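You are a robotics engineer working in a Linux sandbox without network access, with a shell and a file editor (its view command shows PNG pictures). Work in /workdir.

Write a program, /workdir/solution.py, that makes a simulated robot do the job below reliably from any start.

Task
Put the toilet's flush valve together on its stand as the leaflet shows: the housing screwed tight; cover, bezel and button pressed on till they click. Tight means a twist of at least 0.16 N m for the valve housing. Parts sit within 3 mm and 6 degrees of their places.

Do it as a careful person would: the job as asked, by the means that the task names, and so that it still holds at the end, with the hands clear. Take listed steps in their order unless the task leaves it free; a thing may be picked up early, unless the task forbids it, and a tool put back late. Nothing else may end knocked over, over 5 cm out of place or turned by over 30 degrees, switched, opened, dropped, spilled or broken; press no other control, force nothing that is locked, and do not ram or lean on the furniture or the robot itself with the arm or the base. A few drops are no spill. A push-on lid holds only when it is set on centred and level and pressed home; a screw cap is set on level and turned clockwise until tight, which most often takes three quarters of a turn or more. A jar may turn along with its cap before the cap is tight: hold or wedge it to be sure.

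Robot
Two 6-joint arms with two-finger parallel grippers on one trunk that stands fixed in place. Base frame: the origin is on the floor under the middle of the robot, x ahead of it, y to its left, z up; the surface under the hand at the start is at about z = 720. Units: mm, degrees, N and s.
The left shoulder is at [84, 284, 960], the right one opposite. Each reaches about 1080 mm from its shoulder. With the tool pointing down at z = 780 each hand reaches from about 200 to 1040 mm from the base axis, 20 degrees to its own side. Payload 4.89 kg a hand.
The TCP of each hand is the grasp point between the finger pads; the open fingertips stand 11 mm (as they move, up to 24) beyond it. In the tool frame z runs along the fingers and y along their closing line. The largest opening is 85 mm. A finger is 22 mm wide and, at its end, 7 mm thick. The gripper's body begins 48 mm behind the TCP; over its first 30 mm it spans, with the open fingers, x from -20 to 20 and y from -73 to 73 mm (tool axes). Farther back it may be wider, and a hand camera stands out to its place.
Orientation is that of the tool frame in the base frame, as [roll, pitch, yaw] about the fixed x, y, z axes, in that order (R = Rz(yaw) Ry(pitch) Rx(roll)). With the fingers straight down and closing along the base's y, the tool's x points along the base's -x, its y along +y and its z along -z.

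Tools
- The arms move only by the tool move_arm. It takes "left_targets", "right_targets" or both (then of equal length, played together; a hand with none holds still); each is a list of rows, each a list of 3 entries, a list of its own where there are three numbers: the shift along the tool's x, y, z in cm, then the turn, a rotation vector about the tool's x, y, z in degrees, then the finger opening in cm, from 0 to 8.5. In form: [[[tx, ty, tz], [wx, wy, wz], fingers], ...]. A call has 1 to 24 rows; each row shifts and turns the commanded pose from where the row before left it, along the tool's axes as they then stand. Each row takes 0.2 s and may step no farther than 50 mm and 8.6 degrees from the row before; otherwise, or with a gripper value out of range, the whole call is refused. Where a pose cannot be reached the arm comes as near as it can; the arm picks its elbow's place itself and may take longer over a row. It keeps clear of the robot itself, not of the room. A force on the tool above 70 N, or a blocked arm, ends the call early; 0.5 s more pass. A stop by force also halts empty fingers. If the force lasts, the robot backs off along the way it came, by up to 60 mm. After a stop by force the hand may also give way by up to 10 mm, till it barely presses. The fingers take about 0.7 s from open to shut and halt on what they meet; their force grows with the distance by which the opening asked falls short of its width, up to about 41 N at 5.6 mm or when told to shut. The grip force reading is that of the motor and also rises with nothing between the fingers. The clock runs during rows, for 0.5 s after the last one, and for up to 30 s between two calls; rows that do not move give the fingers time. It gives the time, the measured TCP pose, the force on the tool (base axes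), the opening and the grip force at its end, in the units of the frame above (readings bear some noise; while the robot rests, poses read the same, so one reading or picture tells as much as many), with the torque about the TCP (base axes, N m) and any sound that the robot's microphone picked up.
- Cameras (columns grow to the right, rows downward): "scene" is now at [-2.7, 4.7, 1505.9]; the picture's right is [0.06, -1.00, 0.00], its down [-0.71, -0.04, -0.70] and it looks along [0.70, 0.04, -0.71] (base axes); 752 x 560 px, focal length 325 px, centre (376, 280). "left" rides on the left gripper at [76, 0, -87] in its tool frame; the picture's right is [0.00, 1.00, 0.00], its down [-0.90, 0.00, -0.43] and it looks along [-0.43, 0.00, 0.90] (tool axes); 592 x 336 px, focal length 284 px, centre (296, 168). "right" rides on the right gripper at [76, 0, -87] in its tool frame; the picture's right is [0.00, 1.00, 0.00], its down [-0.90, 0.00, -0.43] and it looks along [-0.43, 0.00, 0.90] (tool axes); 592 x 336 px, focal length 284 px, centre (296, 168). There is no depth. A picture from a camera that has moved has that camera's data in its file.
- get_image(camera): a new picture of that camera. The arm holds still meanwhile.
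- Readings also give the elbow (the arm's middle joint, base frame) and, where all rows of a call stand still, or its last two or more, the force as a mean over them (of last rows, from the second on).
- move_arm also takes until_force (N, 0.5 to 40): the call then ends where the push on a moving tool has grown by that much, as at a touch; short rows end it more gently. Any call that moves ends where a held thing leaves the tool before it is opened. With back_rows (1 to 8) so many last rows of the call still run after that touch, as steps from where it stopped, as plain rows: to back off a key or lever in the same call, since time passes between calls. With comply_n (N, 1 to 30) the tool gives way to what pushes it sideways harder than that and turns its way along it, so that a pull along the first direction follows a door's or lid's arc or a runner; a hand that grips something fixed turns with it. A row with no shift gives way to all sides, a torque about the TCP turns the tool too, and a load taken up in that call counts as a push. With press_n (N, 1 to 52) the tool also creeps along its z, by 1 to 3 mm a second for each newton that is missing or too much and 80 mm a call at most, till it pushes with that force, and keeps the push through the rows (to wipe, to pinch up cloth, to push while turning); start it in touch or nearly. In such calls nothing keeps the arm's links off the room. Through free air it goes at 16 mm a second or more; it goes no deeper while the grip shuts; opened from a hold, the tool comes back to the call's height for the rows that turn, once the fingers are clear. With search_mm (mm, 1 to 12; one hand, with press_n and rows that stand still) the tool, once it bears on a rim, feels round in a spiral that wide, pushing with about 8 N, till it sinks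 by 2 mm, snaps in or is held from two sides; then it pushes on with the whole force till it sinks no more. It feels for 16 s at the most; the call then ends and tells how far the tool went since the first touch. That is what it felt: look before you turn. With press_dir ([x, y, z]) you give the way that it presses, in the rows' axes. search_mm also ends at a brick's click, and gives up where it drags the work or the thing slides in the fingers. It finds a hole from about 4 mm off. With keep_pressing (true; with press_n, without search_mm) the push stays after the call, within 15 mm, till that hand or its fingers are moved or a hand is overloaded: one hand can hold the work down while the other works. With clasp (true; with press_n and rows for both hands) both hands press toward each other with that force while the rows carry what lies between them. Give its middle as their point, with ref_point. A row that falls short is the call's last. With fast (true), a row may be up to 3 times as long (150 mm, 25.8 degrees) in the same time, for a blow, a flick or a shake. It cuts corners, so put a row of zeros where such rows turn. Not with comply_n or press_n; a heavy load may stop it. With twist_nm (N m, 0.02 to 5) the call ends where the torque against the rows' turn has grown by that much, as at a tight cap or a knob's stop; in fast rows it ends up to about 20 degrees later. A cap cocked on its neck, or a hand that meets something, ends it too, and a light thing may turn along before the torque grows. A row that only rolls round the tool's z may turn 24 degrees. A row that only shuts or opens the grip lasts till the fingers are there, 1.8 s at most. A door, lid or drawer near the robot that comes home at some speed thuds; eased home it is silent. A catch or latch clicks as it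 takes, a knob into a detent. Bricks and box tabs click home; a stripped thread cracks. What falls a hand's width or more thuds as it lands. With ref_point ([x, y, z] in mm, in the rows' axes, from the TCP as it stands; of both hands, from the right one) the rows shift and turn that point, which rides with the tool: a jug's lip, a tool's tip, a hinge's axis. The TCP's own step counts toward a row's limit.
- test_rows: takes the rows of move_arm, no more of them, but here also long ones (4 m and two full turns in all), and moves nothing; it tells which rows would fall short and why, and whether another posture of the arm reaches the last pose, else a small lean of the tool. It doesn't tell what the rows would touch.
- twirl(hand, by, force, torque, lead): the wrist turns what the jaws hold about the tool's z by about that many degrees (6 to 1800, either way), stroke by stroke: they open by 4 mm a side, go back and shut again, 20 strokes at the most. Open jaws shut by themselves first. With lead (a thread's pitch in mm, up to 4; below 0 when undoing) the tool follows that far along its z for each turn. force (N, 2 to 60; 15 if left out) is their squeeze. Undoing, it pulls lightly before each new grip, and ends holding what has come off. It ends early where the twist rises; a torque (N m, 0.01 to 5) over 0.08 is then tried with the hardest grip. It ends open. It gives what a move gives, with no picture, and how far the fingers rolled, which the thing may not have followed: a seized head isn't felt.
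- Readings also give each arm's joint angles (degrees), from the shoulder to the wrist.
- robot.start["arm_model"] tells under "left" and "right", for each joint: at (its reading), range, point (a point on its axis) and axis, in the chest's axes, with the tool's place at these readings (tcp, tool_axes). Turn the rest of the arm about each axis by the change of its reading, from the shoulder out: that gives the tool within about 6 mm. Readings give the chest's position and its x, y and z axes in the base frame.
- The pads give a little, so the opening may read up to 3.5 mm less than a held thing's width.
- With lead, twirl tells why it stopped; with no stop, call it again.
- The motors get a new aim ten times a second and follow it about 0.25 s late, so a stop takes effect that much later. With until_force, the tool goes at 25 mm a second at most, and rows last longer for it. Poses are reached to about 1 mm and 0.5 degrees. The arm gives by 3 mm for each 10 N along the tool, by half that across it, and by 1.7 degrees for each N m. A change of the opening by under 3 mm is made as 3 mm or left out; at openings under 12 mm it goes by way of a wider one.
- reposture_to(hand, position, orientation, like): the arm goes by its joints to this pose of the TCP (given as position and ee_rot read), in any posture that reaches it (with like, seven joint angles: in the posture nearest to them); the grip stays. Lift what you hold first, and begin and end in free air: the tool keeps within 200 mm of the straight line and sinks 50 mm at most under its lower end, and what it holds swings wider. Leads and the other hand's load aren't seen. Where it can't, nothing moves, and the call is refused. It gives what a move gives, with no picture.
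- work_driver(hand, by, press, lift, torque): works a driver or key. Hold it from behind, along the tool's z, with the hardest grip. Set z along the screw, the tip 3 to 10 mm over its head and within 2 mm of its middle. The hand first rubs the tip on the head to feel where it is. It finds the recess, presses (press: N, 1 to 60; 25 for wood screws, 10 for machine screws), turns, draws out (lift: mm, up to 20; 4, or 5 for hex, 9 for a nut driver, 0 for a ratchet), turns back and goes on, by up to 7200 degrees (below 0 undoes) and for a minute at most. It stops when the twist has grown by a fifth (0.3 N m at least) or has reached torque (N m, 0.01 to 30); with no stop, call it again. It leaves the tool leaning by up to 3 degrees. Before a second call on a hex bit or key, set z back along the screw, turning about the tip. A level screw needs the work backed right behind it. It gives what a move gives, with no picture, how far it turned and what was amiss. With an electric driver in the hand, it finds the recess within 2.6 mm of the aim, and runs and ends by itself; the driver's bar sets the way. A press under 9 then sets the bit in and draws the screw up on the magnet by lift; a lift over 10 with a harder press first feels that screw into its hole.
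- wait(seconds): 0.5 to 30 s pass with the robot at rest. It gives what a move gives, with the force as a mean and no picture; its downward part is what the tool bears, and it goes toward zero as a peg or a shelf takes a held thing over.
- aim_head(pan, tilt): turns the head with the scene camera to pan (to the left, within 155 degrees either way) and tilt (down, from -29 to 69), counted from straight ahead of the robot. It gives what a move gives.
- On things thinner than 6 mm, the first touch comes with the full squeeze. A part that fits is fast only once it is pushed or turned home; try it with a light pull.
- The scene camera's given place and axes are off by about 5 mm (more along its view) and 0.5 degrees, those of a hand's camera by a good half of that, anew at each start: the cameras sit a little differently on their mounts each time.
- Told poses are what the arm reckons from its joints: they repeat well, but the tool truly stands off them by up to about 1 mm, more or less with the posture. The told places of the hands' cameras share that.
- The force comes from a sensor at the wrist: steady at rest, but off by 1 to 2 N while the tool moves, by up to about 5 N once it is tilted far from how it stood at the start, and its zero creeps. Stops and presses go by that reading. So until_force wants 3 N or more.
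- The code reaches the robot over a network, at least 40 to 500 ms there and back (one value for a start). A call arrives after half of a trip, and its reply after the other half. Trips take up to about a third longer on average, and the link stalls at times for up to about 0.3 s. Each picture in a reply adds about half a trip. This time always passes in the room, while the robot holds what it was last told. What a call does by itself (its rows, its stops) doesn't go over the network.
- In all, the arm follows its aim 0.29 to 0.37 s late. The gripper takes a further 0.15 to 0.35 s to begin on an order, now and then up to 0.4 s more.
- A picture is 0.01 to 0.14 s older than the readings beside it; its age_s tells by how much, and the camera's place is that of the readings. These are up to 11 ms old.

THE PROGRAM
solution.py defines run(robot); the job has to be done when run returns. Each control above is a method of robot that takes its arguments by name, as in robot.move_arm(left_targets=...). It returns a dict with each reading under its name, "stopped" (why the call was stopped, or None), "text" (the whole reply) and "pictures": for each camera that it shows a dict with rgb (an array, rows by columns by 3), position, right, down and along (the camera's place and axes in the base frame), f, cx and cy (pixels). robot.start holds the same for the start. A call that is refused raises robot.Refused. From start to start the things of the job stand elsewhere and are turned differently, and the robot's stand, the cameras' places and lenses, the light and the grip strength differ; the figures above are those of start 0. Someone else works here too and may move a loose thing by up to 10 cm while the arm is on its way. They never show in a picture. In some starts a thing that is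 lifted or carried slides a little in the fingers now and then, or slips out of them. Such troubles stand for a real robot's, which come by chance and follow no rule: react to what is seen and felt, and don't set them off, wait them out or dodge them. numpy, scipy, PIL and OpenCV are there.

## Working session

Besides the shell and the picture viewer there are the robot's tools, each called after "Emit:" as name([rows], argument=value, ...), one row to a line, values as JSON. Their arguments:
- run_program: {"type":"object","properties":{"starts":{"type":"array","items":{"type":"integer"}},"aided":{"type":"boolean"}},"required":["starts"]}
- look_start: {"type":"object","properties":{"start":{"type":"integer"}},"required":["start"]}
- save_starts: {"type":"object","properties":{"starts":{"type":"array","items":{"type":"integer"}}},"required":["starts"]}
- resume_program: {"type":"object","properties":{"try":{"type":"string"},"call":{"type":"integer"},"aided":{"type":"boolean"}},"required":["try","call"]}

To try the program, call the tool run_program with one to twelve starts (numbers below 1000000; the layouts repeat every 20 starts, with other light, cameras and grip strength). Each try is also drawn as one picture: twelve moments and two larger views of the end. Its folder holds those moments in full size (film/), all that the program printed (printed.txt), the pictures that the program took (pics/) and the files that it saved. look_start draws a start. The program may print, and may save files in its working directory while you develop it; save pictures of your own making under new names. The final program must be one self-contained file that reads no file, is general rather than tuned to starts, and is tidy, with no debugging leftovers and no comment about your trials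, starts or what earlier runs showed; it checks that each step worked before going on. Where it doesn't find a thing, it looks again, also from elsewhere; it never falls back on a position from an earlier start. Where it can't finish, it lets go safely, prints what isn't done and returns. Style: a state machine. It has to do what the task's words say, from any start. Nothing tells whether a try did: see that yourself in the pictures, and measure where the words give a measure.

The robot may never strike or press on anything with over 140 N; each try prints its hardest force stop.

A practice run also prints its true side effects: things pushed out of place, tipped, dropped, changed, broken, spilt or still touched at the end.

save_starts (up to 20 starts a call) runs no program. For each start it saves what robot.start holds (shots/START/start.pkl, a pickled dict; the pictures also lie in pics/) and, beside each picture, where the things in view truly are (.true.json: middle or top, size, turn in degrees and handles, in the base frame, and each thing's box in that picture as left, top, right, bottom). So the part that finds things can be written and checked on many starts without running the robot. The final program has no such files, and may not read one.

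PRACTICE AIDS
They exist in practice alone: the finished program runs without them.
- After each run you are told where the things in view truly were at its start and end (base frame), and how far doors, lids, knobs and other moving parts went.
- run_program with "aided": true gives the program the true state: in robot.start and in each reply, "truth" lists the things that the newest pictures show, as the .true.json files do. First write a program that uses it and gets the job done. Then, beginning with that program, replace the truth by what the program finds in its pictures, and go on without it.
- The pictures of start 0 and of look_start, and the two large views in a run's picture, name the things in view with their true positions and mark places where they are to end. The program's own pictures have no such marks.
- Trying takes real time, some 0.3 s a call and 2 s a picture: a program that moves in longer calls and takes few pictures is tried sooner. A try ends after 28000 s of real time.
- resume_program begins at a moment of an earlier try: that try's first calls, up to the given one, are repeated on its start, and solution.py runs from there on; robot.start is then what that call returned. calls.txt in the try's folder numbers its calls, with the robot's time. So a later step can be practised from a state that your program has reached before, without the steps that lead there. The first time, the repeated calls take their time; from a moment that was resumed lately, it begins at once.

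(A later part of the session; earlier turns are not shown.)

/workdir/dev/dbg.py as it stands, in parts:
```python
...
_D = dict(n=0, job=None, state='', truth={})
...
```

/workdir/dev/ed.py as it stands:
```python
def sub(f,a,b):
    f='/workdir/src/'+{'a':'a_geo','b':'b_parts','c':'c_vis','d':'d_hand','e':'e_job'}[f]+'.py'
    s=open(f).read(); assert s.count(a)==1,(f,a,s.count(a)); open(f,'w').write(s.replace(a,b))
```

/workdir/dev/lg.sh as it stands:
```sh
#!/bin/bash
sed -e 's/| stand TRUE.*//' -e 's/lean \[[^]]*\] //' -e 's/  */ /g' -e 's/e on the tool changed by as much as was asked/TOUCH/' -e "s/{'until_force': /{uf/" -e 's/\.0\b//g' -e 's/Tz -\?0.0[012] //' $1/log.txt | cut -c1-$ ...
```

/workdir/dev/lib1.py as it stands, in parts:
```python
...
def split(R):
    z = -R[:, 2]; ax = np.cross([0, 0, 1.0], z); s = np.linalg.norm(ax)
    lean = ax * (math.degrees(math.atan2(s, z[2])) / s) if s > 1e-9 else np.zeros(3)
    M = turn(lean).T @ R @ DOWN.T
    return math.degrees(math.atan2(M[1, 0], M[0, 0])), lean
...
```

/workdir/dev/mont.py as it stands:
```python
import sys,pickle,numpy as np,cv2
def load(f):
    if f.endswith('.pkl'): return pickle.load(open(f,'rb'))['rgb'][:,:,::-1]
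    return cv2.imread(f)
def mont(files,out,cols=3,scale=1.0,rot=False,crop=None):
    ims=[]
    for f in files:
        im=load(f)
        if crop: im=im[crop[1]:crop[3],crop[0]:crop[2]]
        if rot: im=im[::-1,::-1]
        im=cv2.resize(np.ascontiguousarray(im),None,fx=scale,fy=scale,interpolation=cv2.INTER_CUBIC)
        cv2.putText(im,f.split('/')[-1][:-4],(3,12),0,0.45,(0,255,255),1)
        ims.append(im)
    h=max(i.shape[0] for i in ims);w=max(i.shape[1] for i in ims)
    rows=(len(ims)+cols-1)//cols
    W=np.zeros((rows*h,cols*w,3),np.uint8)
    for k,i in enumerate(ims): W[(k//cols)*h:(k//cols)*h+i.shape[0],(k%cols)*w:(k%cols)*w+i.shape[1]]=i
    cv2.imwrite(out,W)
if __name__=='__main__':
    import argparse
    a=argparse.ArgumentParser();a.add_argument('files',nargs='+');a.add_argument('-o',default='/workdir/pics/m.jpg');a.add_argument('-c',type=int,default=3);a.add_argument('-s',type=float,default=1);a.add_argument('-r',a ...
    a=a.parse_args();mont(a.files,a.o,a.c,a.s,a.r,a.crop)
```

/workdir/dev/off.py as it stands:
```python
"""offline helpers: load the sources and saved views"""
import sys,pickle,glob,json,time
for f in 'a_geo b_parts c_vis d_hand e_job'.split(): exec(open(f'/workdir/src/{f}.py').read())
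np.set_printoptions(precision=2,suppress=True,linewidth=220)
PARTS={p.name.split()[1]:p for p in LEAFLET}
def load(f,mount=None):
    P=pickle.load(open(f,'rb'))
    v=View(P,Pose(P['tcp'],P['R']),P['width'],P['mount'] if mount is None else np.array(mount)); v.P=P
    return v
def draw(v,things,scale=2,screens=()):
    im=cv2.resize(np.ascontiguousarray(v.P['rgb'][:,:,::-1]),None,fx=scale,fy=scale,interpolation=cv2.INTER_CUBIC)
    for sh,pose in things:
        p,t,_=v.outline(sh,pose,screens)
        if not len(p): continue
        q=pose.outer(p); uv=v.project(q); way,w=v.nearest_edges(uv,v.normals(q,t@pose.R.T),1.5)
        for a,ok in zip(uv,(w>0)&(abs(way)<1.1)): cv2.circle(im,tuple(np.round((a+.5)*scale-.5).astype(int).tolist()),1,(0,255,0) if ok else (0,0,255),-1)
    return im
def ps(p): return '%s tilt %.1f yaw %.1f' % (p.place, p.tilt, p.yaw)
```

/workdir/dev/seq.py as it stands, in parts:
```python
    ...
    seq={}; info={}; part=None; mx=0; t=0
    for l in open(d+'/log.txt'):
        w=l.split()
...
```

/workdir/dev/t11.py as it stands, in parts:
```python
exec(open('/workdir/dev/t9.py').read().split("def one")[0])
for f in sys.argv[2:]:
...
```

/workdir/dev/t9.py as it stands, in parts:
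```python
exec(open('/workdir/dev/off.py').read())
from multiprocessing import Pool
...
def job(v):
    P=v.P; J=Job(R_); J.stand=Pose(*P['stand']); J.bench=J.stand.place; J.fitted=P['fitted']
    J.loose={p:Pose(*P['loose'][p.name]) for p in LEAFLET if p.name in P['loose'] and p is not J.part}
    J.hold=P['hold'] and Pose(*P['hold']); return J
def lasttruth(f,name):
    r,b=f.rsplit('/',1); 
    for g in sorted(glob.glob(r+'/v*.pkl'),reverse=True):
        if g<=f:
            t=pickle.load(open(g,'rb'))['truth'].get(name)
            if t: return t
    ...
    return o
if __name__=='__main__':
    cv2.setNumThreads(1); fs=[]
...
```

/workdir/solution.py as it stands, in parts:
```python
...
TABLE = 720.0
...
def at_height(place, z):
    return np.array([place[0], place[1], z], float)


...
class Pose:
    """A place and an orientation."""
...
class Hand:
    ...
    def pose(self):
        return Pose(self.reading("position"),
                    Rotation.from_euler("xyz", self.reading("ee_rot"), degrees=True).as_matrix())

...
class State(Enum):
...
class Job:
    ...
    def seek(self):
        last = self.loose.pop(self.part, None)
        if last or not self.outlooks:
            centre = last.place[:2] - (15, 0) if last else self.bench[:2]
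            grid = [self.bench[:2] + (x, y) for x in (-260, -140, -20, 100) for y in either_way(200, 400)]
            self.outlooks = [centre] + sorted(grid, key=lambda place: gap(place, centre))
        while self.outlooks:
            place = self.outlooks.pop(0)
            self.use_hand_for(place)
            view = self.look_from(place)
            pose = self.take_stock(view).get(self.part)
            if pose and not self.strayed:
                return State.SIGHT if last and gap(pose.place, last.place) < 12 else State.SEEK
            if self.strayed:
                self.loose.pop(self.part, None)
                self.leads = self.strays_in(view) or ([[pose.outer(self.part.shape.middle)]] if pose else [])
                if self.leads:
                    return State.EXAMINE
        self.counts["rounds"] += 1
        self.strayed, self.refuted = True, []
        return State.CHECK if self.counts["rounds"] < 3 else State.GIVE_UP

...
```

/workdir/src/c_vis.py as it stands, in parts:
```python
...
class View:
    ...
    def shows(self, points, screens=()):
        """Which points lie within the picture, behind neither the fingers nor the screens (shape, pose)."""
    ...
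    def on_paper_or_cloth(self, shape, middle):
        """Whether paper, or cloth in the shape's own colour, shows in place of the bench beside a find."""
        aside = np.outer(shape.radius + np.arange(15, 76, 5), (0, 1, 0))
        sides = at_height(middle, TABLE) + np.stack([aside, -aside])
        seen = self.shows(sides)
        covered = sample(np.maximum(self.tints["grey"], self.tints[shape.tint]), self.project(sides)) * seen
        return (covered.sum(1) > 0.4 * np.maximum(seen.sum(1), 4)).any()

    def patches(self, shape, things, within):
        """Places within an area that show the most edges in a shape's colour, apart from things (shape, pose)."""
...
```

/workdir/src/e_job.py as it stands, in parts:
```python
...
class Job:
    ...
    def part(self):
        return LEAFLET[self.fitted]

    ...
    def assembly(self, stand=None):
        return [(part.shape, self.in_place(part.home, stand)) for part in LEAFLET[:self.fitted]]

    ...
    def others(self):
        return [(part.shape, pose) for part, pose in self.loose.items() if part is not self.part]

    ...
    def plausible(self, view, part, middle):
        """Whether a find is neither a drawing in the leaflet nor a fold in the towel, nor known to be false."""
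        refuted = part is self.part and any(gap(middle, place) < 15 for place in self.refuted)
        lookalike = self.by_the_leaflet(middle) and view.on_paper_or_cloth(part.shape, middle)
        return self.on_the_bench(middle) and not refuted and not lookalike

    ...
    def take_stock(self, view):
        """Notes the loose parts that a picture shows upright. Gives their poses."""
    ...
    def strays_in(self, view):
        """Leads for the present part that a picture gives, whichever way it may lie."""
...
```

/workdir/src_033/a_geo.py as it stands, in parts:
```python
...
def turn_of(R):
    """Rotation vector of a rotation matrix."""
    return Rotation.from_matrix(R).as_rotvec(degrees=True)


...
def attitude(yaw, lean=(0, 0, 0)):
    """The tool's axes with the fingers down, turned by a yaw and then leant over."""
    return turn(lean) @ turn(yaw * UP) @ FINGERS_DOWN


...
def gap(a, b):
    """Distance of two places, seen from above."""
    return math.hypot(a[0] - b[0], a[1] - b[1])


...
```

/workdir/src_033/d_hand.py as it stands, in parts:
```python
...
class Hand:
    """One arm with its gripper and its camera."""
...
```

```bash
cd /workdir; export OMP_NUM_THREADS=1 OPENBLAS_NUM_THREADS=1; cat > dev/t12.py <<'E'
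import sys,pickle,glob,json,time,random,re
SRC=sys.argv[1]
src=open('/workdir/dev/t9.py').read().split("def one")[0].replace("exec(open('/workdir/dev/off.py').read())","")
exec(open('/workdir/dev/off.py').read().replace('/workdir/src/','/workdir/%s/'%SRC)); exec(src)
def pick():
    out=[]
    for r in sorted(glob.glob('runs/02[6-8]_*')+glob.glob('runs/033_*')):
        try: L=open(r+'/log.txt').read()
        except: continue
        got={}
        for m in re.finditer(r'PIC (v\d+_seek_(\w+)) TRUE \[([^\]]*)\][^\n]*\n(?:  [^\n]*\n)*?\s+strays',L):
            got.setdefault(m.group(2),[]).append((r+'/'+m.group(1)+'.pkl',np.array(eval('['+m.group(3)+']'))))
        for p,l in got.items():
            n=0
            for f,c in l:
                P=pickle.load(open(f,'rb')); b=P['stand'][0]
                if c[2]>700 and 130<c[0]-b[0]<290 and gap(P['tcp'],c)<300 and P['tcp'][0]>b[0]-60 and n<4: out.append((f,c,'L')); n+=1
                elif p=='seal' and P['tcp'][1]>b[1]+300 and P['tcp'][0]>b[0]-60: out.append((f,c,'T'))
    return out
def one(a):
    f,c,k=a; v=load(f); J=job(v)
    return '%s %s %s vis%d %s'%(k,f[5:-4],(c-J.bench)[:2].round(),v.shows(c),[int(gap(l[-1],c)) for l in J.strays_in(v)])
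if __name__=='__main__':
    cv2.setNumThreads(1); A=pick()
    for a in A: print(one(a),flush=True)
E
(timeout 560 python3 dev/t12.py src > /tmp/new.txt 2>&1 &) ; timeout 560 python3 dev/t12.py src_033 > /tmp/old.txt 2>&1; sleep 15; wc -l /tmp/new.txt /tmp/old.txt; paste -d'|' /tmp/old.txt <(sed 's/.*vis. //' /tmp/new.txt) | grep -v '\[\]|\[\]' | cut -c1-120
```

```text
  26 /tmp/new.txt
  34 /tmp/old.txt
  60 total
L 028_start16/v135_seek_button [ 262. -360.] vis1 [318, 403]|[318, 403]
L 028_start16/v202_seek_button [ 262. -361.] vis0 []|[431, 239]
L 028_start16/v213_seek_button [ 259. -361.] vis1 [349]|[349]
L 028_start24/v016_seek_seat [197.  73.] vis1 [2]|[2]
L 028_start24/v017_seek_seat [198.  73.] vis1 [1]|[1]
L 028_start24/v018_seek_seat [198.  73.] vis1 [14]|[3]
L 028_start24/v020_seek_seat [198.  74.] vis1 []|[7]
L 028_start29/v050_seek_housing [204. -51.] vis1 []|[4]
L 028_start29/v051_seek_housing [204. -54.] vis1 []|[2]
L 028_start29/v052_seek_housing [204. -54.] vis1 [3]|[3]
T 033_start42/v043_seek_seal [3. 2.] vis0 [530]|[]
T 033_start42/v047_seek_seal [3. 2.] vis0 [462]|[]
T 033_start42/v051_seek_seal [3. 2.] vis0 [520]|[]
T 033_start42/v095_seek_seal [2. 1.] vis0 [510]|[]
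T 033_start42/v125_seek_seal [0. 1.] vis0 [519]|[]
L 033_start50/v016_seek_seat [206.  99.] vis1 []|[0]
L 033_start50/v017_seek_seat [206.  99.] vis1 []|[0]
L 033_start50/v018_seek_seat [207.  99.] vis1 []|[1]
L 033_start50/v106_seek_piston [191.  23.] vis1 []|
L 033_start50/v107_seek_piston [191.  23.] vis1 []|
L 033_start50/v108_seek_piston [191.  22.] vis1 []|
L 033_start50/v111_seek_piston [191.  23.] vis0 []|
L 033_start53/v051_seek_housing [221. -72.] vis1 []|
L 033_start53/v052_seek_housing [220. -73.] vis1 []|
L 033_start53/v053_seek_housing [221. -73.] vis1 []|
L 033_start53/v055_seek_housing [221. -73.] vis1 []|
```

```bash
cd /workdir; sleep 30; pgrep -f t12.py; tail -9 /tmp/new.txt; sed -n 1,3p /tmp/new.txt;  python3 dev/mont.py runs/028_start16/v135_seek_button.pkl runs/028_start16/v202_seek_button.pkl -c 2 -s 1.2
```

```text
L 033_start50/v024_seek_seat [206. 101.] vis1 []
L 033_start50/v106_seek_piston [191.  23.] vis1 [6]
L 033_start50/v107_seek_piston [191.  23.] vis1 [0]
L 033_start50/v108_seek_piston [191.  22.] vis1 [1]
L 033_start50/v111_seek_piston [191.  23.] vis0 []
L 033_start53/v051_seek_housing [221. -72.] vis1 [2]
L 033_start53/v052_seek_housing [220. -73.] vis1 [131, 2]
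L 033_start53/v053_seek_housing [221. -73.] vis1 [2]
L 033_start53/v055_seek_housing [221. -73.] vis1 [25]
L 028_start16/v135_seek_button [ 262. -360.] vis1 [318, 403]
L 028_start16/v202_seek_button [ 262. -361.] vis0 [431, 239]
L 028_start16/v213_seek_button [ 259. -361.] vis1 [349]
```

View /workdir/pics/m.jpg

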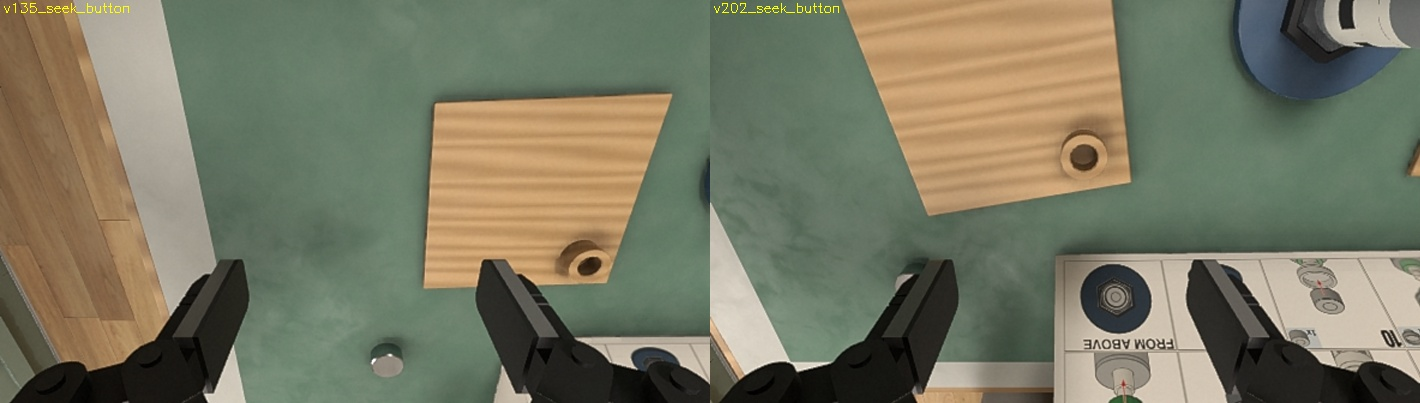

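```bash
cd /workdir; python3 dev/seq.py runs/032_start16; dev/lg.sh runs/032_start16 170 | grep -E "PIC|tumbled 3|strays" | head -20; grep -n "" runs/033_start53/calls.txt | wc -l; grep -n "DROP valve housing" -A3 runs/033_start53/log.txt | cut -c1-150; grep -n "DROP rubber seal" -A3 runs/033_start42/log.txt | cut -c1-150; head -3 runs/033_start53/calls.txt | cut -c1-200
```

```text
032_start16 1070s maxF 2 button:G | button  ?XGkXGDXGDXGcIr?P
 PIC v000_check_button TRUE [897, -439, 729] yaw 41 tilt 180 z [720, 739] 
 PIC v001_examine_button TRUE [897, -439, 729] yaw 41 tilt 180 z [720, 739] 
 PIC v002_examine_button TRUE [897, -439, 729] yaw 41 tilt 180 z [720, 739] 
 PIC v003_examine_button TRUE [897, -439, 729] yaw 41 tilt 180 z [720, 739] 
 tumbled 3 [637. -79. 893.] [635.7 -78.2 882.8] t172 0.77 | [635.6 -78.1 892.1] t155 0.56 | [637.6 -78.6 890.1] t131 0.58
 PIC v004_seek_button TRUE [897, -439, 729] yaw 41 tilt 180 z [720, 739] 
 strays []
 PIC v005_seek_button TRUE [897, -439, 729] yaw 41 tilt 180 z [720, 739] 
 strays []
 PIC v006_seek_button TRUE [897, -439, 729] yaw 41 tilt 180 z [720, 739] 
 strays []
 PIC v007_examine_button TRUE [897, -439, 729] yaw 41 tilt 180 z [720, 739] 
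 PIC v008_examine_button TRUE [897, -439, 729] yaw 41 tilt 180 z [720, 739] 
 PIC v009_examine_button TRUE [897, -439, 729] yaw 41 tilt 180 z [720, 739] 
 tumbled 3 [ 890. -430. 738.] [ 896.1 -438.4 729.2] t177 0.82 | [ 896.5 -438.5 729.3] t2 0.62 | [ 896.6 -438.3 728.6] t133 0.63
 PIC v010_grip_button TRUE [897, -439, 730] yaw 41 tilt 180 z [720, 739] 
 PIC v011_examine_button TRUE [457, -200, 740] yaw 0 tilt 90 z [712, 768] 
 PIC v012_examine_button TRUE [457, -200, 740] yaw 0 tilt 90 z [712, 768] 
 PIC v013_examine_button TRUE [457, -200, 740] yaw 0 tilt 90 z [712, 768] 
 tumbled 3 [ 461. -200. 741.] [ 457.5 -199.2 739.6] t89 0.82 | [ 457.4 -199.4 739.7] t91 0.81 | [ 457.6 -196.3 739.1] t100 0.59
552
261:DROP valve housing late 6 12
262-    337.2 r n3 w51  -> [687.5 -72.8 954.3] yaw -0.0 lean [0.1 0.2] F [-0.4 -0.7  0.2] Tz 0.01 w 50.7   TRUE [894.0, -102.0, 749.0] yaw -2.0 tilt 9
263-RECOVER valve housing
264-    338.8 r n2 w51  -> [687.5 -72.8 954.3] yaw -0.0 lean [0.1 0.2] F [-0.5 -0.6  0.3] Tz 0.02 w 50.7   TRUE [894.0, -102.0, 749.0] yaw -2.0 tilt 9
84:DROP rubber seal low 0 2
85-    103.3 l n3 w5  -> [736.5  87.3 809.3] yaw -0.2 lean [-0.2  0.3] F [0.3 0.3 0.2] Tz 0.00 w 5.0   TRUE [736.0, 73.0, 781.0] yaw -90.0 tilt 7 z [7
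86-RECOVER rubber seal
87-    104.5 l n2 w5  -> [736.5  87.3 809.3] yaw -0.1 lean [-0.2  0.3] F [0.2 0.1 0.1] Tz -0.01 w 5.0   TRUE [736.0, 73.0, 781.0] yaw -90.0 tilt 7 z [
1 5.0 s move_arm
2 8.2 s move_arm
3 8.6 s get_image
```

```bash
cd /workdir; export OMP_NUM_THREADS=1 OPENBLAS_NUM_THREADS=1; cat > dev/t11.py <<'E'
exec(open('/workdir/dev/t9.py').read().split("def one")[0])
for f in sys.argv[1:]:
    v=load(f); J=job(v); sh=J.part.shape; t=lasttruth(f,J.part.name); c=np.array(t['centre'])
    P=v.patches(sh,J.assembly()+J.others(),J.on_the_bench)
    print(f[-24:],c,J.bench,[(p[:2].round().tolist(),int(J.plausible(v,J.part,p)),int(v.on_paper_or_cloth(sh,p))) for p in P])
    print(J.take_stock(v).get(J.part))
E
python3 dev/t11.py runs/028_start16/v135_seek_button.pkl runs/028_start16/v213_seek_button.pkl;  grep -n " 33[78]\.[0-9] s" runs/033_start53/calls.txt; grep -n " 10[34]\.[0-9] s" runs/033_start42/calls.txt; for s in 53 42; do grep -i "mount" runs/033_start$s/log.txt | head -3 | cut -c1-250; done; python3 - <<'E'
import pickle,glob
for r,k in (('53','047'),('42','017'),('42','013')):
    P=pickle.load(open(glob.glob('/workdir/runs/033_start%s/v%s*'%(r,k))[0],'rb')); print(r,P['mount'],P['stand'][0],P['tcp'])
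E
```

```text
t16/v135_seek_button.pkl [ 897. -439.  729.] [634.96 -79.21 720.  ] [([662.0, -679.0], 1, 0), ([654.0, -623.0], 1, 1), ([583.0, -681.0], 1, 0), ([543.0, -682.0], 1, 0), ([749.0, -407.0], 1, 0), ([591.0, -409.0], 1, 0), ([578.0, -299.0], 1, 0), ([577.0, -254.0], 1, 0)]
<__main__.Pose object at 0x7fe11fdbbdd0>
t16/v213_seek_button.pkl [ 897. -439.  729.] [637.51 -78.25 720.  ] [([662.0, -679.0], 1, 0), ([660.0, -624.0], 1, 1), ([585.0, -623.0], 1, 1), ([595.0, -681.0], 1, 0), ([621.0, -440.0], 1, 0), ([753.0, -426.0], 1, 0), ([599.0, -362.0], 1, 0), ([585.0, -288.0], 1, 0)]
<__main__.Pose object at 0x7fe11fdbae10>
146:146 337.2 s move_arm
147:147 338.8 s move_arm
47:47 103.3 s move_arm
48:48 104.5 s move_arm
      mount [-0.111, -2.023, -0.121, 0.058, 0.14, 0.072] [672.15 -30.03 720.  ] tilt 0.0 yaw -0.9
      mount [0.321, -0.081, -3.539, 0.104, -0.268, -0.207] [670.97 -30.88 720.  ] tilt 0.0 yaw -1.0
      mount [1.43, -3.157, -6.682, 0.246, 0.046, -0.148] [734.49  69.8  720.  ] tilt 0.0 yaw 0.2
      mount [2.531, 1.318, -4.296, -0.314, 0.368, 0.025] [735.01  69.27 720.  ] tilt 0.0 yaw -0.5
53 [-0.11126958 -2.02280514 -0.12094495  0.05805013  0.14012933  0.07176311] [671.2977519  -31.54806924 720.        ] [691.8 -31.8 919.2]
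42 [ 2.53116592  1.31836285 -4.29614024 -0.31375942  0.36832408  0.0248657 ] [735.54104736  69.48947132 720.        ] [737.1  86.6 845. ]
42 [ 2.53116592  1.31836285 -4.29614024 -0.31375942  0.36832408  0.0248657 ] [736.27294117  69.15821813 720.        ] [756.4  69.  823.1]
```

```bash
cd /workdir; cat > /tmp/e.py <<'E'
exec(open('/workdir/dev/ed.py').read())
sub('e',"self.leads = self.strays_in(view) or ([[pose","self.leads = self.strays_in(view) + ([[pose")
E
python3 /tmp/e.py; cat > dev/x_resume.py <<'E'

_KNOWN = {(687.5, -72.8): (3, [671, -30.5], [-0.111, -2.023, -0.121, 0.058, 0.14, 0.072], [0.321, -0.081, -3.539, 0.104, -0.268, -0.207]),
          (736.5, 87.3): (1, [735.5, 69.3], [1.43, -3.157, -6.682, 0.246, 0.046, -0.148], [2.531, 1.318, -4.296, -0.314, 0.368, 0.025])}
def _survey(self):
    _D['job'] = self
    for key, (n, st, r, l) in _KNOWN.items():
        for h in self.hands:
            if gap(h.pose.place, key) < 4:
                self.fitted = n; self.stand = Pose(at_height(st, TABLE)); self.bench = self.stand.place; self.hand = h
                self.hands[0].mount, self.hands[1].mount = np.array(r), np.array(l); self.calibrated = list(self.hands)
                self.strayed, self.loose[self.part] = True, Pose(at_height(h.pose.place, TABLE)); self.counts[State.CARRY] = 1
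                self.width = self.part.width; h.opening = self.width - 7
                return State.RECOVER
Job.survey = _survey
E
./build.sh dev dev/x_resume.py; cat build.sh; tail -3 solution.py
```

```text
1407 solution.py
#!/bin/bash
# usage: build.sh [dev] [extra file]
cd /workdir
cat src/a_geo.py src/b_parts.py src/c_vis.py src/d_hand.py src/e_job.py > solution.py
if [ "$1" = dev ]; then cat dev/dbg.py $2 >> solution.py; fi
python3 -c "exec(open('solution.py').read())" && wc -l solution.py
                self.width = self.part.width; h.opening = self.width - 7
                return State.RECOVER
Job.survey = _survey
```

Emit:
resume_program(try="033_start42", call=48, aided=true)

```text
start 42: the program ran to its end; ended at 467 s after 195 calls; force stops 0; side effects: none; picture: runs/034_start42/film.png
truly, at the start (base frame, mm): valve stand middle [735.0, 70.0, 732.0], turned -90.0 degrees; valve seat middle [825.0, 240.0, 752.0], turned -90.0 degrees; rubber seal middle [720.0, 240.0, 739.0], turned -90.0 degrees; valve piston middle [837.0, -90.0, 787.0], turned -90.0 degrees; valve float middle [825.0, 340.0, 744.0], turned -90.0 degrees; spacer ring middle [720.0, 340.0, 735.0], turned -90.0 degrees; valve housing middle [839.0, -214.0, 758.0], turned -90.0 degrees; valve cover middle [711.0, -214.0, 744.0], turned -90.0 degrees; button bezel middle [711.0, -86.0, 742.0], turned -90.0 degrees; flush button middle [775.0, -146.0, 738.0], turned -90.0 degrees; seal board middle [775.0, 290.0, 728.0], turned -90.0 degrees; housing board middle [775.0, -150.0, 734.0], turned -90.0 degrees
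truly, at the end (base frame, mm): valve stand middle [735.0, 70.0, 732.0], turned -90.0 degrees; valve seat middle [735.0, 70.0, 757.0], turned -92.0 degrees; spacer ring middle [736.0, 70.0, 852.0], turned -89.0 degrees; valve housing middle [735.0, 70.0, 793.0], turned 95.0 degrees; valve cover middle [735.0, 70.0, 831.0], turned -89.0 degrees; button bezel middle [736.0, 70.0, 879.0], turned -90.0 degrees; flush button middle [736.0, 70.0, 892.0], turned -91.0 degrees; seal board middle [775.0, 290.0, 728.0], turned -90.0 degrees
rubber seal: fitted
valve piston: fitted
valve housing: tight at 0.28 N m
valve housing: fitted
valve float: fitted
valve cover: clicked
valve cover: fitted
spacer ring: fitted
button bezel: clicked
button bezel: fitted
flush button: clicked
flush button: fitted
The flush valve is put together.
```

Emit:
resume_program(try="033_start53", call=147, aided=true)

```text
start 53: the program ran to its end; ended at 885 s after 221 calls; force stops 0; side effects: none; picture: runs/035_start53/film.png
truly, at the start (base frame, mm): valve stand middle [671.0, -30.0, 732.0], turned -91.0 degrees; valve seat middle [775.0, 140.0, 752.0], turned -90.0 degrees; rubber seal middle [670.0, 140.0, 739.0], turned -90.0 degrees; valve piston middle [787.0, -190.0, 787.0], turned -90.0 degrees; valve float middle [775.0, 240.0, 744.0], turned -90.0 degrees; spacer ring middle [670.0, 240.0, 735.0], turned -90.0 degrees; valve housing middle [789.0, -314.0, 758.0], turned -90.0 degrees; valve cover middle [661.0, -314.0, 744.0], turned -90.0 degrees; button bezel middle [661.0, -186.0, 742.0], turned -90.0 degrees; flush button middle [725.0, -246.0, 738.0], turned -90.0 degrees; housing board middle [725.0, -250.0, 734.0], turned -90.0 degrees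; seal board middle [725.0, 190.0, 728.0], turned -90.0 degrees
truly, at the end (base frame, mm): valve stand middle [671.0, -30.0, 732.0], turned -91.0 degrees; valve seat middle [672.0, -30.0, 757.0], turned 28.0 degrees; valve piston middle [672.0, -30.0, 820.0], turned -89.0 degrees; spacer ring middle [672.0, -30.0, 852.0], turned -90.0 degrees; valve housing middle [672.0, -30.0, 793.0], turned 120.0 degrees; valve cover middle [672.0, -30.0, 831.0], turned -85.0 degrees; button bezel middle [672.0, -30.0, 879.0], turned -90.0 degrees; flush button middle [672.0, -30.0, 892.0], turned -90.0 degrees; housing board middle [725.0, -250.0, 734.0], turned -90.0 degrees; seal board middle [725.0, 190.0, 728.0], turned -90.0 degrees
truly, parts that move: alarm battery cover turns from 0 (shut) to 105 (open) degrees: -0 at the start, -0 to -0 on the way, -0 at the end; alarm test button slides from 0 (shut) to 2 (open) mm: -0 at the start, -0 to -0 on the way, -0 at the end
set_down: the right hand cannot reach [ 496. -151.  814.]
set_down: the right hand cannot reach [ 496. -151.  814.]
valve housing: tight at 0.30 N m
valve housing: fitted
valve float: fitted
valve cover: clicked
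valve cover: fitted
spacer ring: fitted
button bezel: clicked
button bezel: fitted
flush button: clicked
flush button: fitted
The flush valve is put together.
```

```bash
cd /workdir; python3 dev/seq.py runs/034_* runs/035_*; dev/lg.sh runs/035_start53 210 | grep -vE "stock|strays|tumbled 1|stand " | awk '/^GRIP/{f=1} f{print; n++} n>62{exit}'
```

```text
034_start42 467s maxF 1 ring:k | seal @(1,3,781)t7 !?XG!? | float  kskksGcIr?
035_start53 885s maxF 2 ring:G | housing @(223,-72,749)t90 !?XkXGD!D!DXGDXGDXGcIWr?
GRIP valve housing
 414.3 r n17 w78 -> [ 895.8 -102.3 804.3] yaw -1.7 F [-0.5 -0.2 0.1] w 78.5 TRUE [894, -102, 749] yaw -2 tilt 90 z [720, 778]
 417.5 r n11 w78 {uf6} -> [ 895.6 -101.8 773.9] yaw -1.7 F [-0.6 -0.2 0.2] w 78.5 TRUE [894, -102, 749] yaw -2 tilt 90 z [720, 778]
 420.2 r n2 w51 -> [ 895.7 -102. 774. ] yaw -1.7 F [-0.7 -0.1 0.4] w 57.5 TRUE [894, -102, 749] yaw -2 tilt 90 z [720, 778]
 PIC v008_grip_housing TRUE [894, -102, 749] yaw -2 tilt 90 z [720, 778] 
 hold True [ 0.5 -28.82 24.93] axis [ 0. 1. -0.] 0.93 world [ 894.43 -130.84 749.12] tilt 90 yaw -176.8
SET_DOWN valve housing
 422.9 r n23 w51 -> [ 894.2 -103. 956.9] yaw -1.7 F [-0.4 0. -0.6] w 57.5 TRUE [893, -103, 932] yaw -3 tilt 90 z [903, 961]
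RECOVER valve housing
 424.4 r n2 w51 -> [ 894.5 -102.9 956.7] yaw -1.7 F [-0.5 0.1 -0.2] w 57.5 TRUE [893, -103, 932] yaw -3 tilt 90 z [902, 961]
 PIC v009_recover_housing TRUE [893, -103, 932] yaw -3 tilt 90 z [902, 961] 
 hold True [ 0.17 -29.01 25.28] axis [ 0. 1. -0.] 0.85 world [ 893.6 -131.94 931.47] tilt 89.8 yaw 165.1
SET_DOWN valve housing
 426.5 r n19 w51 -> [ 892.8 -102.9 967. ] yaw -1.7 F [-0.6 0.3 -0.4] w 57.5 TRUE [892, -103, 942] yaw -62 tilt 90 z [913, 971]
RECOVER valve housing
 428 r n2 w51 -> [ 892.8 -102.9 967. ] yaw -1.7 F [-0.8 0.3 -0.2] w 57.5 TRUE [892, -103, 942] yaw -61 tilt 90 z [913, 971]
 PIC v010_recover_housing TRUE [892, -103, 942] yaw -61 tilt 90 z [913, 971] 
 hold True [ 0.01 -29.34 25.27] axis [ 0.01 1. -0.01] 0.87 world [ 892.19 -132.1 941.58] tilt 89.3 yaw 164.9
SET_DOWN valve housing
 433.7 r n19 w51 -> [ 496.6 -151.2 814.1] yaw -90.2 F [-0.2 -0.1 0.3] w 57.5 TRUE [496, -150, 789] yaw -97 tilt 90 z [760, 819]
 437.9 r n16 w51 {uf4} -> [ 495.8 -151.1 773.9] yaw -90.2 F [-0.2 0.4 0.8] w 57.5 TOUCH TRUE [496, -150, 749] yaw -89 tilt 90 z [720, 778]
 439.8 r n2 w78 -> [ 495.8 -151.1 773.9] yaw -90.2 F [-0.1 0.2 0.3] w 78.9 TRUE [495, -153, 749] yaw -90 tilt 90 z [717, 781]
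 441.9 r n5 w78 -> [ 495.9 -151.2 843.9] yaw -90.2 F [-0.2 0.3 -0.4] w 78.9 TRUE [495, -153, 749] yaw -90 tilt 90 z [717, 781]
 444.1 r n5 w78 -> [ 496.2 -150.4 935.4] yaw -90.2 F [-0.3 0.2 0.1] w 78.9 TRUE [495, -153, 749] yaw -90 tilt 90 z [717, 781]
EXAMINE valve housing
 448 r n14 w85 -> [ 495.3 -151.6 822.1] yaw 0.1 F [-0.6 0.1 0.5] w 84.7 TRUE [495, -153, 749] yaw -90 tilt 90 z [717, 781]
 PIC v011_examine_housing TRUE [495, -153, 749] yaw -90 tilt 90 z [717, 781] 
 452 r n11 w85 -> [ 495.4 -151.3 823. ] yaw 65 F [-0.5 -0.2 0.1] w 84.7 TRUE [495, -153, 749] yaw -90 tilt 90 z [717, 781]
 PIC v012_examine_housing TRUE [495, -153, 749] yaw -90 tilt 90 z [717, 781] 
 457.8 r n20 w85 -> [ 496.1 -151.1 822.7] yaw -64.8 F [-0.1 0. -0.1] w 84.7 TRUE [495, -153, 749] yaw -90 tilt 90 z [717, 781]
 PIC v013_examine_housing TRUE [495, -153, 749] yaw -90 tilt 90 z [717, 781] 
 tumbled 3 [ 496. -151. 749.] [ 496.7 -153.1 749.1] t89 0.80 | [ 490.8 -153.3 749. ] t91 0.62 | [ 496.8 -152.4 745.3] t91 0.47
GRIP valve housing
 470.3 r n18 w78 -> [ 526.4 -153.3 802.5] yaw -0.4 F [-0.2 0.2 -0.2] Tz 0.03 w 77.9 TRUE [495, -153, 749] yaw -90 tilt 90 z [717, 781]
 474.7 r n17 w78 {uf6} -> [ 501.7 -153.1 759.6] yaw -0.4 F [ 0.6 -0.3 -0.1] w 77.9 TRUE [495, -153, 749] yaw -90 tilt 90 z [717, 781]
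 477.4 r n2 w51 -> [ 501.7 -153.1 759.7] yaw 0.1 F [ 0.5 -0.3 -0.2] w 57.5 TRUE [495, -153, 749] yaw -90 tilt 90 z [716, 781]
 PIC v014_grip_housing TRUE [495, -153, 749] yaw -90 tilt 90 z [716, 781] 
 hold True [23.98 0.06 26.93] axis [-0.86 0. -0.5 ] 0.92 world [ 467.48 -153.14 748.31] tilt 89.7 yaw 90.2
SET_DOWN valve housing
 482.8 r n19 w51 -> [ 496. -145.3 800. ] yaw 89.8 F [0.3 0.9 0.6] Tz -0.05 w 57.5 TRUE [496, -151, 789] yaw 1 tilt 90 z [756, 822]
 487.1 r n16 w51 {uf4} -> [ 496. -146.1 759.7] yaw 89.8 F [0.3 1.4 1.6] Tz -0.04 w 57.5 TOUCH TRUE [495, -152, 749] yaw -1 tilt 90 z [716, 781]
 489.1 r n2 w78 -> [ 496. -146.1 759.7] yaw 89.8 F [0.4 1.2 1. ] Tz -0.04 w 78.5 TRUE [506, -152, 749] yaw 0 tilt 90 z [710, 788]
 491.2 r n5 w78 -> [ 496. -111.3 820.3] yaw 89.8 F [0.2 0.8 0.8] Tz -0.07 w 78.5 TRUE [506, -152, 749] yaw 0 tilt 90 z [710, 788]
 494.1 r n9 w78 -> [ 496.2 -110.8 934.9] yaw 89.9 F [-0.9 0.2 -0.3] w 78.5 TRUE [506, -152, 749] yaw 0 tilt 90 z [710, 788]
EXAMINE valve housing
 497.9 r n14 w85 -> [ 496.2 -151.8 822.7] yaw -0.1 F [-0.8 -0.2 0.3] w 85.3 TRUE [506, -152, 749] yaw 0 tilt 90 z [710, 788]
 PIC v015_examine_housing TRUE [506, -152, 749] yaw 0 tilt 90 z [710, 788] 
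 502 r n11 w85 -> [ 495.8 -150.6 823.3] yaw 64.9 F [-0.5 0.2 -0.2] w 85.3 TRUE [506, -152, 749] yaw 0 tilt 90 z [710, 788]
 PIC v016_examine_housing TRUE [506, -152, 749] yaw 0 tilt 90 z [710, 788] 
 507.7 r n20 w85 -> [ 495.7 -150.7 823.4] yaw -65 F [-0.7 -0.2 -0.5] w 85.3 TRUE [506, -152, 749] yaw 0 tilt 90 z [710, 788]
 PIC v017_examine_housing TRUE [506, -152, 749] yaw 0 tilt 90 z [710, 788] 
 tumbled 3 [ 496. -151. 748.] [ 507.2 -151.8 748.8] t90 0.89 | [ 507.3 -158. 748.5] t90 0.66 | [ 507.1 -155.2 749.2] t82 0.52
GRIP valve housing
 519.4 r n14 w78 -> [ 506.9 -116.7 800.9] yaw -90.1 F [0.2 1.2 1.4] Tz -0.04 w 78.5 TRUE [506, -152, 749] yaw 0 tilt 90 z [710, 788]
 524.1 r n18 w78 {uf6} -> [ 507.6 -146.3 758.4] yaw -90.1 F [0.1 1.2 1.3] Tz -0.04 w 78.5 TRUE [506, -152, 749] yaw 0 tilt 90 z [710, 788]
 526.6 r n2 w51 -> [ 507.6 -146.1 758.6] yaw -90.1 F [0.1 1. 1.5] Tz -0.04 w 57.5 TRUE [507, -152, 749] yaw 1 tilt 90 z [709, 788]
 PIC v018_grip_housing TRUE [507, -152, 749] yaw 1 tilt 90 z [709, 788] 
 hold True [-23.06 1. 28.22] axis [ 0.82 -0.02 -0.57] 0.87 world [ 508.59 -181.18 748.71] tilt 90.1 yaw -178.4
SET_DOWN valve housing
 532.1 r n18 w51 -> [ 495.9 -160.5 794.4] yaw -89.7 F [-1. -1. -1.8] Tz -0.08 w 57.5 TRUE [495, -151, 789] yaw -60 tilt 0 z [760, 818]
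 536.3 r n16 w51 {uf4} -> [ 495.2 -161. 754.8] yaw -89.7 F [-0.6 -1.7 -1.7] Tz -0.07 w 57.5 TOUCH TRUE [494, -151, 749] yaw -60 tilt 0 z [720, 778]
 538.1 r n2 w78 -> [ 495.1 -161. 754.8] yaw -89.7 F [-0.9 -1.6 -1.5] Tz -0.08 w 78.9 TRUE [494, -151, 749] yaw -60 tilt 0 z [720, 778]
 540.1 r n5 w78 -> [ 496. -218.7 795.1] yaw -89.8 F [-0.6 -0.9 -2.2] Tz -0.05 w 78.9 TRUE [494, -151, 749] yaw -60 tilt 0 z [720, 778]
```

```bash
cd /workdir; cat src/a_geo.py src/b_parts.py src/c_vis.py src/d_hand.py > solution.py; cat >> solution.py <<'E'
def run(robot):
    h = Hand(robot, "right")
    print({k: (np.round(v,0).tolist() if k in ("tcp",) else v) for k, v in robot.start["arm_model"]["right"].items()})
    here = h.pose
    for z, y, yaw, lean in [(780,-100,0,0),(860,-100,0,0),(935,-100,0,0),(1000,-100,0,0),(1050,-100,0,0),(935,-284,0,0),(935,-500,0,0),(935,100,0,0),(935,-100,90,0),(935,-100,-90,0),(935,-100,0,25),(935,-100,0,-25),(1000,-100,0,35),(800,-100,0,-30)]:
        R = attitude(yaw, (0,-lean,0)); x0 = 600 if lean < 0 else 800 + 4*lean
        step = 15 if lean < 0 else 10
        rows = [[((np.array([x0,y,z])-here.place) @ here.R/10).tolist(), turn_of(here.R.T @ R).tolist(), 8.5]]
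        rows += [[(np.array([step,0,0]) @ R/10).tolist(), [0,0,0], 8.5]]*23
        r = robot.test_rows(right_targets=rows)
        print(z, y, yaw, lean, 'x0', x0, step, r["text"][:230].replace("\n"," "))
E
```

```text
(no output)
```

Emit:
run_program(starts=[0], aided=true)

```text
start 0: the program ran to its end; ended at 1 s after 14 calls; force stops 0; side effects: none; picture: runs/036_start0/film.png
truly, at the start (base frame, mm): valve stand middle [685.0, 120.0, 732.0], turned -90.0 degrees; valve seat middle [775.0, 290.0, 752.0], turned -90.0 degrees; rubber seal middle [670.0, 290.0, 739.0], turned -90.0 degrees; valve piston middle [787.0, -40.0, 787.0], turned -90.0 degrees; valve float middle [775.0, 390.0, 744.0], turned -90.0 degrees; spacer ring middle [670.0, 390.0, 735.0], turned -90.0 degrees; valve housing middle [789.0, -164.0, 758.0], turned -90.0 degrees; valve cover middle [661.0, -164.0, 744.0], turned -90.0 degrees; button bezel middle [661.0, -36.0, 742.0], turned -90.0 degrees; flush button middle [725.0, -96.0, 738.0], turned -90.0 degrees; seal board middle [725.0, 340.0, 728.0], turned -90.0 degrees; housing board middle [725.0, -100.0, 734.0], turned -90.0 degrees
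truly, at the end (base frame, mm): valve stand middle [685.0, 120.0, 732.0], turned -90.0 degrees; valve seat middle [775.0, 290.0, 752.0], turned -90.0 degrees; rubber seal middle [670.0, 290.0, 739.0], turned -90.0 degrees; valve piston middle [787.0, -40.0, 787.0], turned -90.0 degrees; valve float middle [775.0, 390.0, 744.0], turned -90.0 degrees; spacer ring middle [670.0, 390.0, 735.0], turned -90.0 degrees; valve housing middle [789.0, -164.0, 758.0], turned -90.0 degrees; valve cover middle [661.0, -164.0, 744.0], turned -90.0 degrees; button bezel middle [661.0, -36.0, 742.0], turned -90.0 degrees; flush button middle [725.0, -96.0, 738.0], turned -90.0 degrees; seal board middle [725.0, 340.0, 728.0], turned -90.0 degrees; housing board middle [725.0, -100.0, 734.0], turned -90.0 degrees
 shoulder); short by 12.0 mm and 0.0 degrees; no clear posture reaches the last pose from here)
1050 -100 0 0 x0 800 10 right hand would fall short: row 8, 9, 10, 11, 12, 13, 14, 15, 16, 17, 18, 19, 20, 21, 22, 23, 24 (row 8: joint 3 at its end (1 is at the shoulder); short by 12.0 mm and 0.0 degrees; no clear posture reaches the last pose from her
935 -284 0 0 x0 800 10 right hand would fall short: row 17, 18, 19, 20, 21, 22, 23, 24 (row 17: joint 3 at its end (1 is at the shoulder); short by 11.0 mm and 0.0 degrees; no clear posture reaches the last pose from here)
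935 -500 0 0 x0 800 10 right hand would fall short: row 17, 18, 19, 20, 21, 22, 23, 24 (row 17: joint 3 at its end (1 is at the shoulder); short by 5.0 mm and 0.0 degrees; no clear posture reaches the last pose from here)
935 100 0 0 x0 800 10 right hand would fall short: row 1, 2, 3, 4, 5, 6, 7, 8, 9, 10, 11, 12, 13, 14, 15, 16, 17, 18, 19, 20, 21, 22, 23, 24 (row 1: joint 3 at its end (1 is at the shoulder); short by 7.0 mm and 0.0 degrees; no clear posture reaches th
935 -100 90 0 x0 800 10 right hand would fall short: row 12, 13, 14, 15, 16, 17, 18, 19, 20, 21, 22, 23, 24 (row 12: joint 3 at its end (1 is at the shoulder); short by 10.0 mm and 0.0 degrees; no clear posture reaches the last pose from here)
935 -100 -90 0 x0 800 10 right hand would fall short: row 12, 13, 14, 15, 16, 17, 18, 19, 20, 21, 22, 23, 24 (row 12: joint 3 at its end (1 is at the shoulder); short by 10.0 mm and 0.0 degrees; no clear posture reaches the last pose from here)
935 -100 0 25 x0 900 10 right hand would fall short: row 13, 14, 15, 16, 17, 18, 19, 20, 21, 22, 23, 24 (row 13: joint 3 at its end (1 is at the shoulder); short by 12.0 mm and 0.0 degrees; no clear posture reaches the last pose from here)
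935 -100 0 -25 x0 600 15 right hand would fall short: row 14, 15, 16, 17, 18, 19, 20, 21, 22, 23, 24 (row 14: joint 3 at its end (1 is at the shoulder); short by 12.0 mm and 0.0 degrees; no clear posture reaches the last pose from here)
1000 -100 0 35 x0 940 10 right hand would fall short: row 11, 12, 13, 14, 15, 16, 17, 18, 19, 20, 21, 22, 23, 24 (row 11: joint 3 at its end (1 is at the shoulder); short by 11.0 mm and 0.0 degrees; no clear posture reaches the last pose from here)
800 -100 0 -30 x0 600 15 right hand would fall short: row 14, 15, 16, 17, 18, 19, 20, 21, 22, 23, 24 (row 14: joint 3 at its end (1 is at the shoulder); short by 5.0 mm and 0.0 degrees; no clear posture reaches the last pose from here)
```

```bash
cd /workdir; head -1 runs/036_start0/printed.txt | cut -c1-1600; sed -E 's/right hand would fall short: row ([0-9]+),[^(]*\(row [0-9]+: ([^;]*); short by ([0-9.]+) mm.*/ROW \1 \3/' runs/036_start0/printed.txt | tail -14
```

```text
{'at': [20.62, 12.38, 0.0, 87.62, 100.02, 89.97, 20.63], 'range': [[-170.0, 170.0], [-95.0, 112.0], [0.0, 0.0], [2.0, 164.0], [-66.0, 273.0], [-170.0, 170.0], [-175.0, 175.0]], 'point': [[60.0, -420.0, 0.0], [11.4, -290.8, 0.0], [11.4, -290.8, 0.0], [142.8, -381.4, 415.1], [504.1, -245.4, 347.1], [459.4, -126.6, 347.1], [553.0, -91.3, 247.1]], 'axis': [[0.0, 0.0, 1.0], [-0.3522, 0.9359, 0.0], [0.0, 0.0, 0.0], [-0.3522, 0.9359, 0.0], [0.3522, -0.9359, 0.0], [-0.9359, -0.3522, -0.0005], [0.0003, 0.0006, -1.0]], 'slides': [False, False, False, False, False, False, False], 'tcp': [553.0, -91.0, 105.0], 'tool_axes': [[-1.0, 0.0003, -0.0003], [0.0003, 1.0, 0.0006], [0.0003, 0.0006, -1.0]]}
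780 -100 0 0 x0 800 10 ROW 15 12.0
860 -100 0 0 x0 800 10 ROW 14 12.0
935 -100 0 0 x0 800 10 ROW 12 10.0
1000 -100 0 0 x0 800 10 ROW 10 12.0
1050 -100 0 0 x0 800 10 ROW 8 12.0
935 -284 0 0 x0 800 10 ROW 17 11.0
935 -500 0 0 x0 800 10 ROW 17 5.0
935 100 0 0 x0 800 10 ROW 1 7.0
935 -100 90 0 x0 800 10 ROW 12 10.0
935 -100 -90 0 x0 800 10 ROW 12 10.0
935 -100 0 25 x0 900 10 ROW 13 12.0
935 -100 0 -25 x0 600 15 ROW 14 12.0
1000 -100 0 35 x0 940 10 ROW 11 11.0
800 -100 0 -30 x0 600 15 ROW 14 5.0
```

```bash
cd /workdir; python3 - <<'E'
import pickle,glob,json,numpy as np,math
s=pickle.load(open('shots/0/start.pkl','rb')); print([k for k in s]); print(s['arm_model']['left']['point'][0], s.get('chest position'))
names=['valve seat','rubber seal','valve piston','valve housing','valve float','valve cover','spacer ring','button bezel','flush button']
for k in range(20):
    T={}
    for f in glob.glob(f'shots/{k}/pics/*.true.json'):
        d=json.load(open(f)); d=d if isinstance(d,list) else d.get('things',d)
        for t in d:
            if isinstance(t,dict): T[t['name']]=t.get('middle') or t.get('centre') or t.get('top')
    st=T['valve stand']; out=''
    for cx,cy in ((84,284),(60,420)):
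        cur=1; row=''; m=0
        for n in names:
            p=T.get(n)
            if not p: row+='?'; continue
            g=lambda o,q,cx=cx,cy=cy: math.hypot(q[0]-cx,q[1]-cy*o)
            cur=min([o for o in (-1,1) if p[1]*o>-190],key=lambda o:max(g(o,p),g(o,st))-40*(o==cur))
            row+='rl'[cur>0]; m=max(m,g(cur,p,60,420),g(cur,st,60,420))
        out+=' %s %.0f'%(row,m)
    print(k,st[:2],out)
E
```

```text
['stopped', 'text', 'time_s', 'left_position', 'left_ee_rot', 'left_ft_force', 'left_ft_torque', 'left_width', 'left_grip_force', 'left_joint angles', 'left_elbow', 'right_position', 'right_ee_rot', 'right_ft_force', 'right_ft_torque', 'right_width', 'right_grip_force', 'right_joint angles', 'right_elbow', 'chest position', 'chest axes', 'head pan, tilt', 'pictures', 'arm_model']
[60.0, 420.0, 0.0] [0.1, -0.2, 960.0]
0 [685.0, 120.0]  lllrlllll 860 lllrlllll 860
1 [635.0, 70.0]  llrrlrllr 755 llrrlrllr 755
2 [735.0, 70.0]  llrrlrllr 844 llrrlrllr 844
3 [685.0, -30.0]  llrrlrlrr 770 llrrlrlrr 770
4 [685.0, -30.0]  llrrlrlrr 770 llrrlrlrr 770
5 [735.0, 20.0]  llrrlrllr 856 llrrlrlrr 826
6 [635.0, -80.0]  llrrlrlrr 762 llrrlrlrr 762
7 [735.0, 20.0]  llrrlrllr 856 llrrlrlrr 826
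8 [635.0, 120.0]  lllrlllll 818 lllrlllll 818
9 [666.0, 120.0]  lllrlllll 860 lllrlllll 860
10 [685.0, 20.0]  llrrlrlrr 779 llrrlrlrr 779
11 [635.0, 120.0]  lllrlllll 818 lllrlllll 818
12 [635.0, -80.0]  llrrlrlrr 762 llrrlrlrr 762
13 [671.0, -30.0]  llrrlrlrr 768 llrrlrlrr 768
14 [735.0, 70.0]  llrrlrllr 844 llrrlrllr 844
15 [635.0, -30.0]  llrrlrlrr 730 llrrlrlrr 730
16 [635.0, -80.0]  llrrlrlrr 762 llrrlrlrr 762
17 [665.0, 22.0]  llrrlrlrr 779 llrrlrlrr 779
18 [735.0, -30.0]  llrrlrlrr 811 llrrlrlrr 811
19 [685.0, -80.0]  llrrlrlrr 800 llrrlrlrr 800
```

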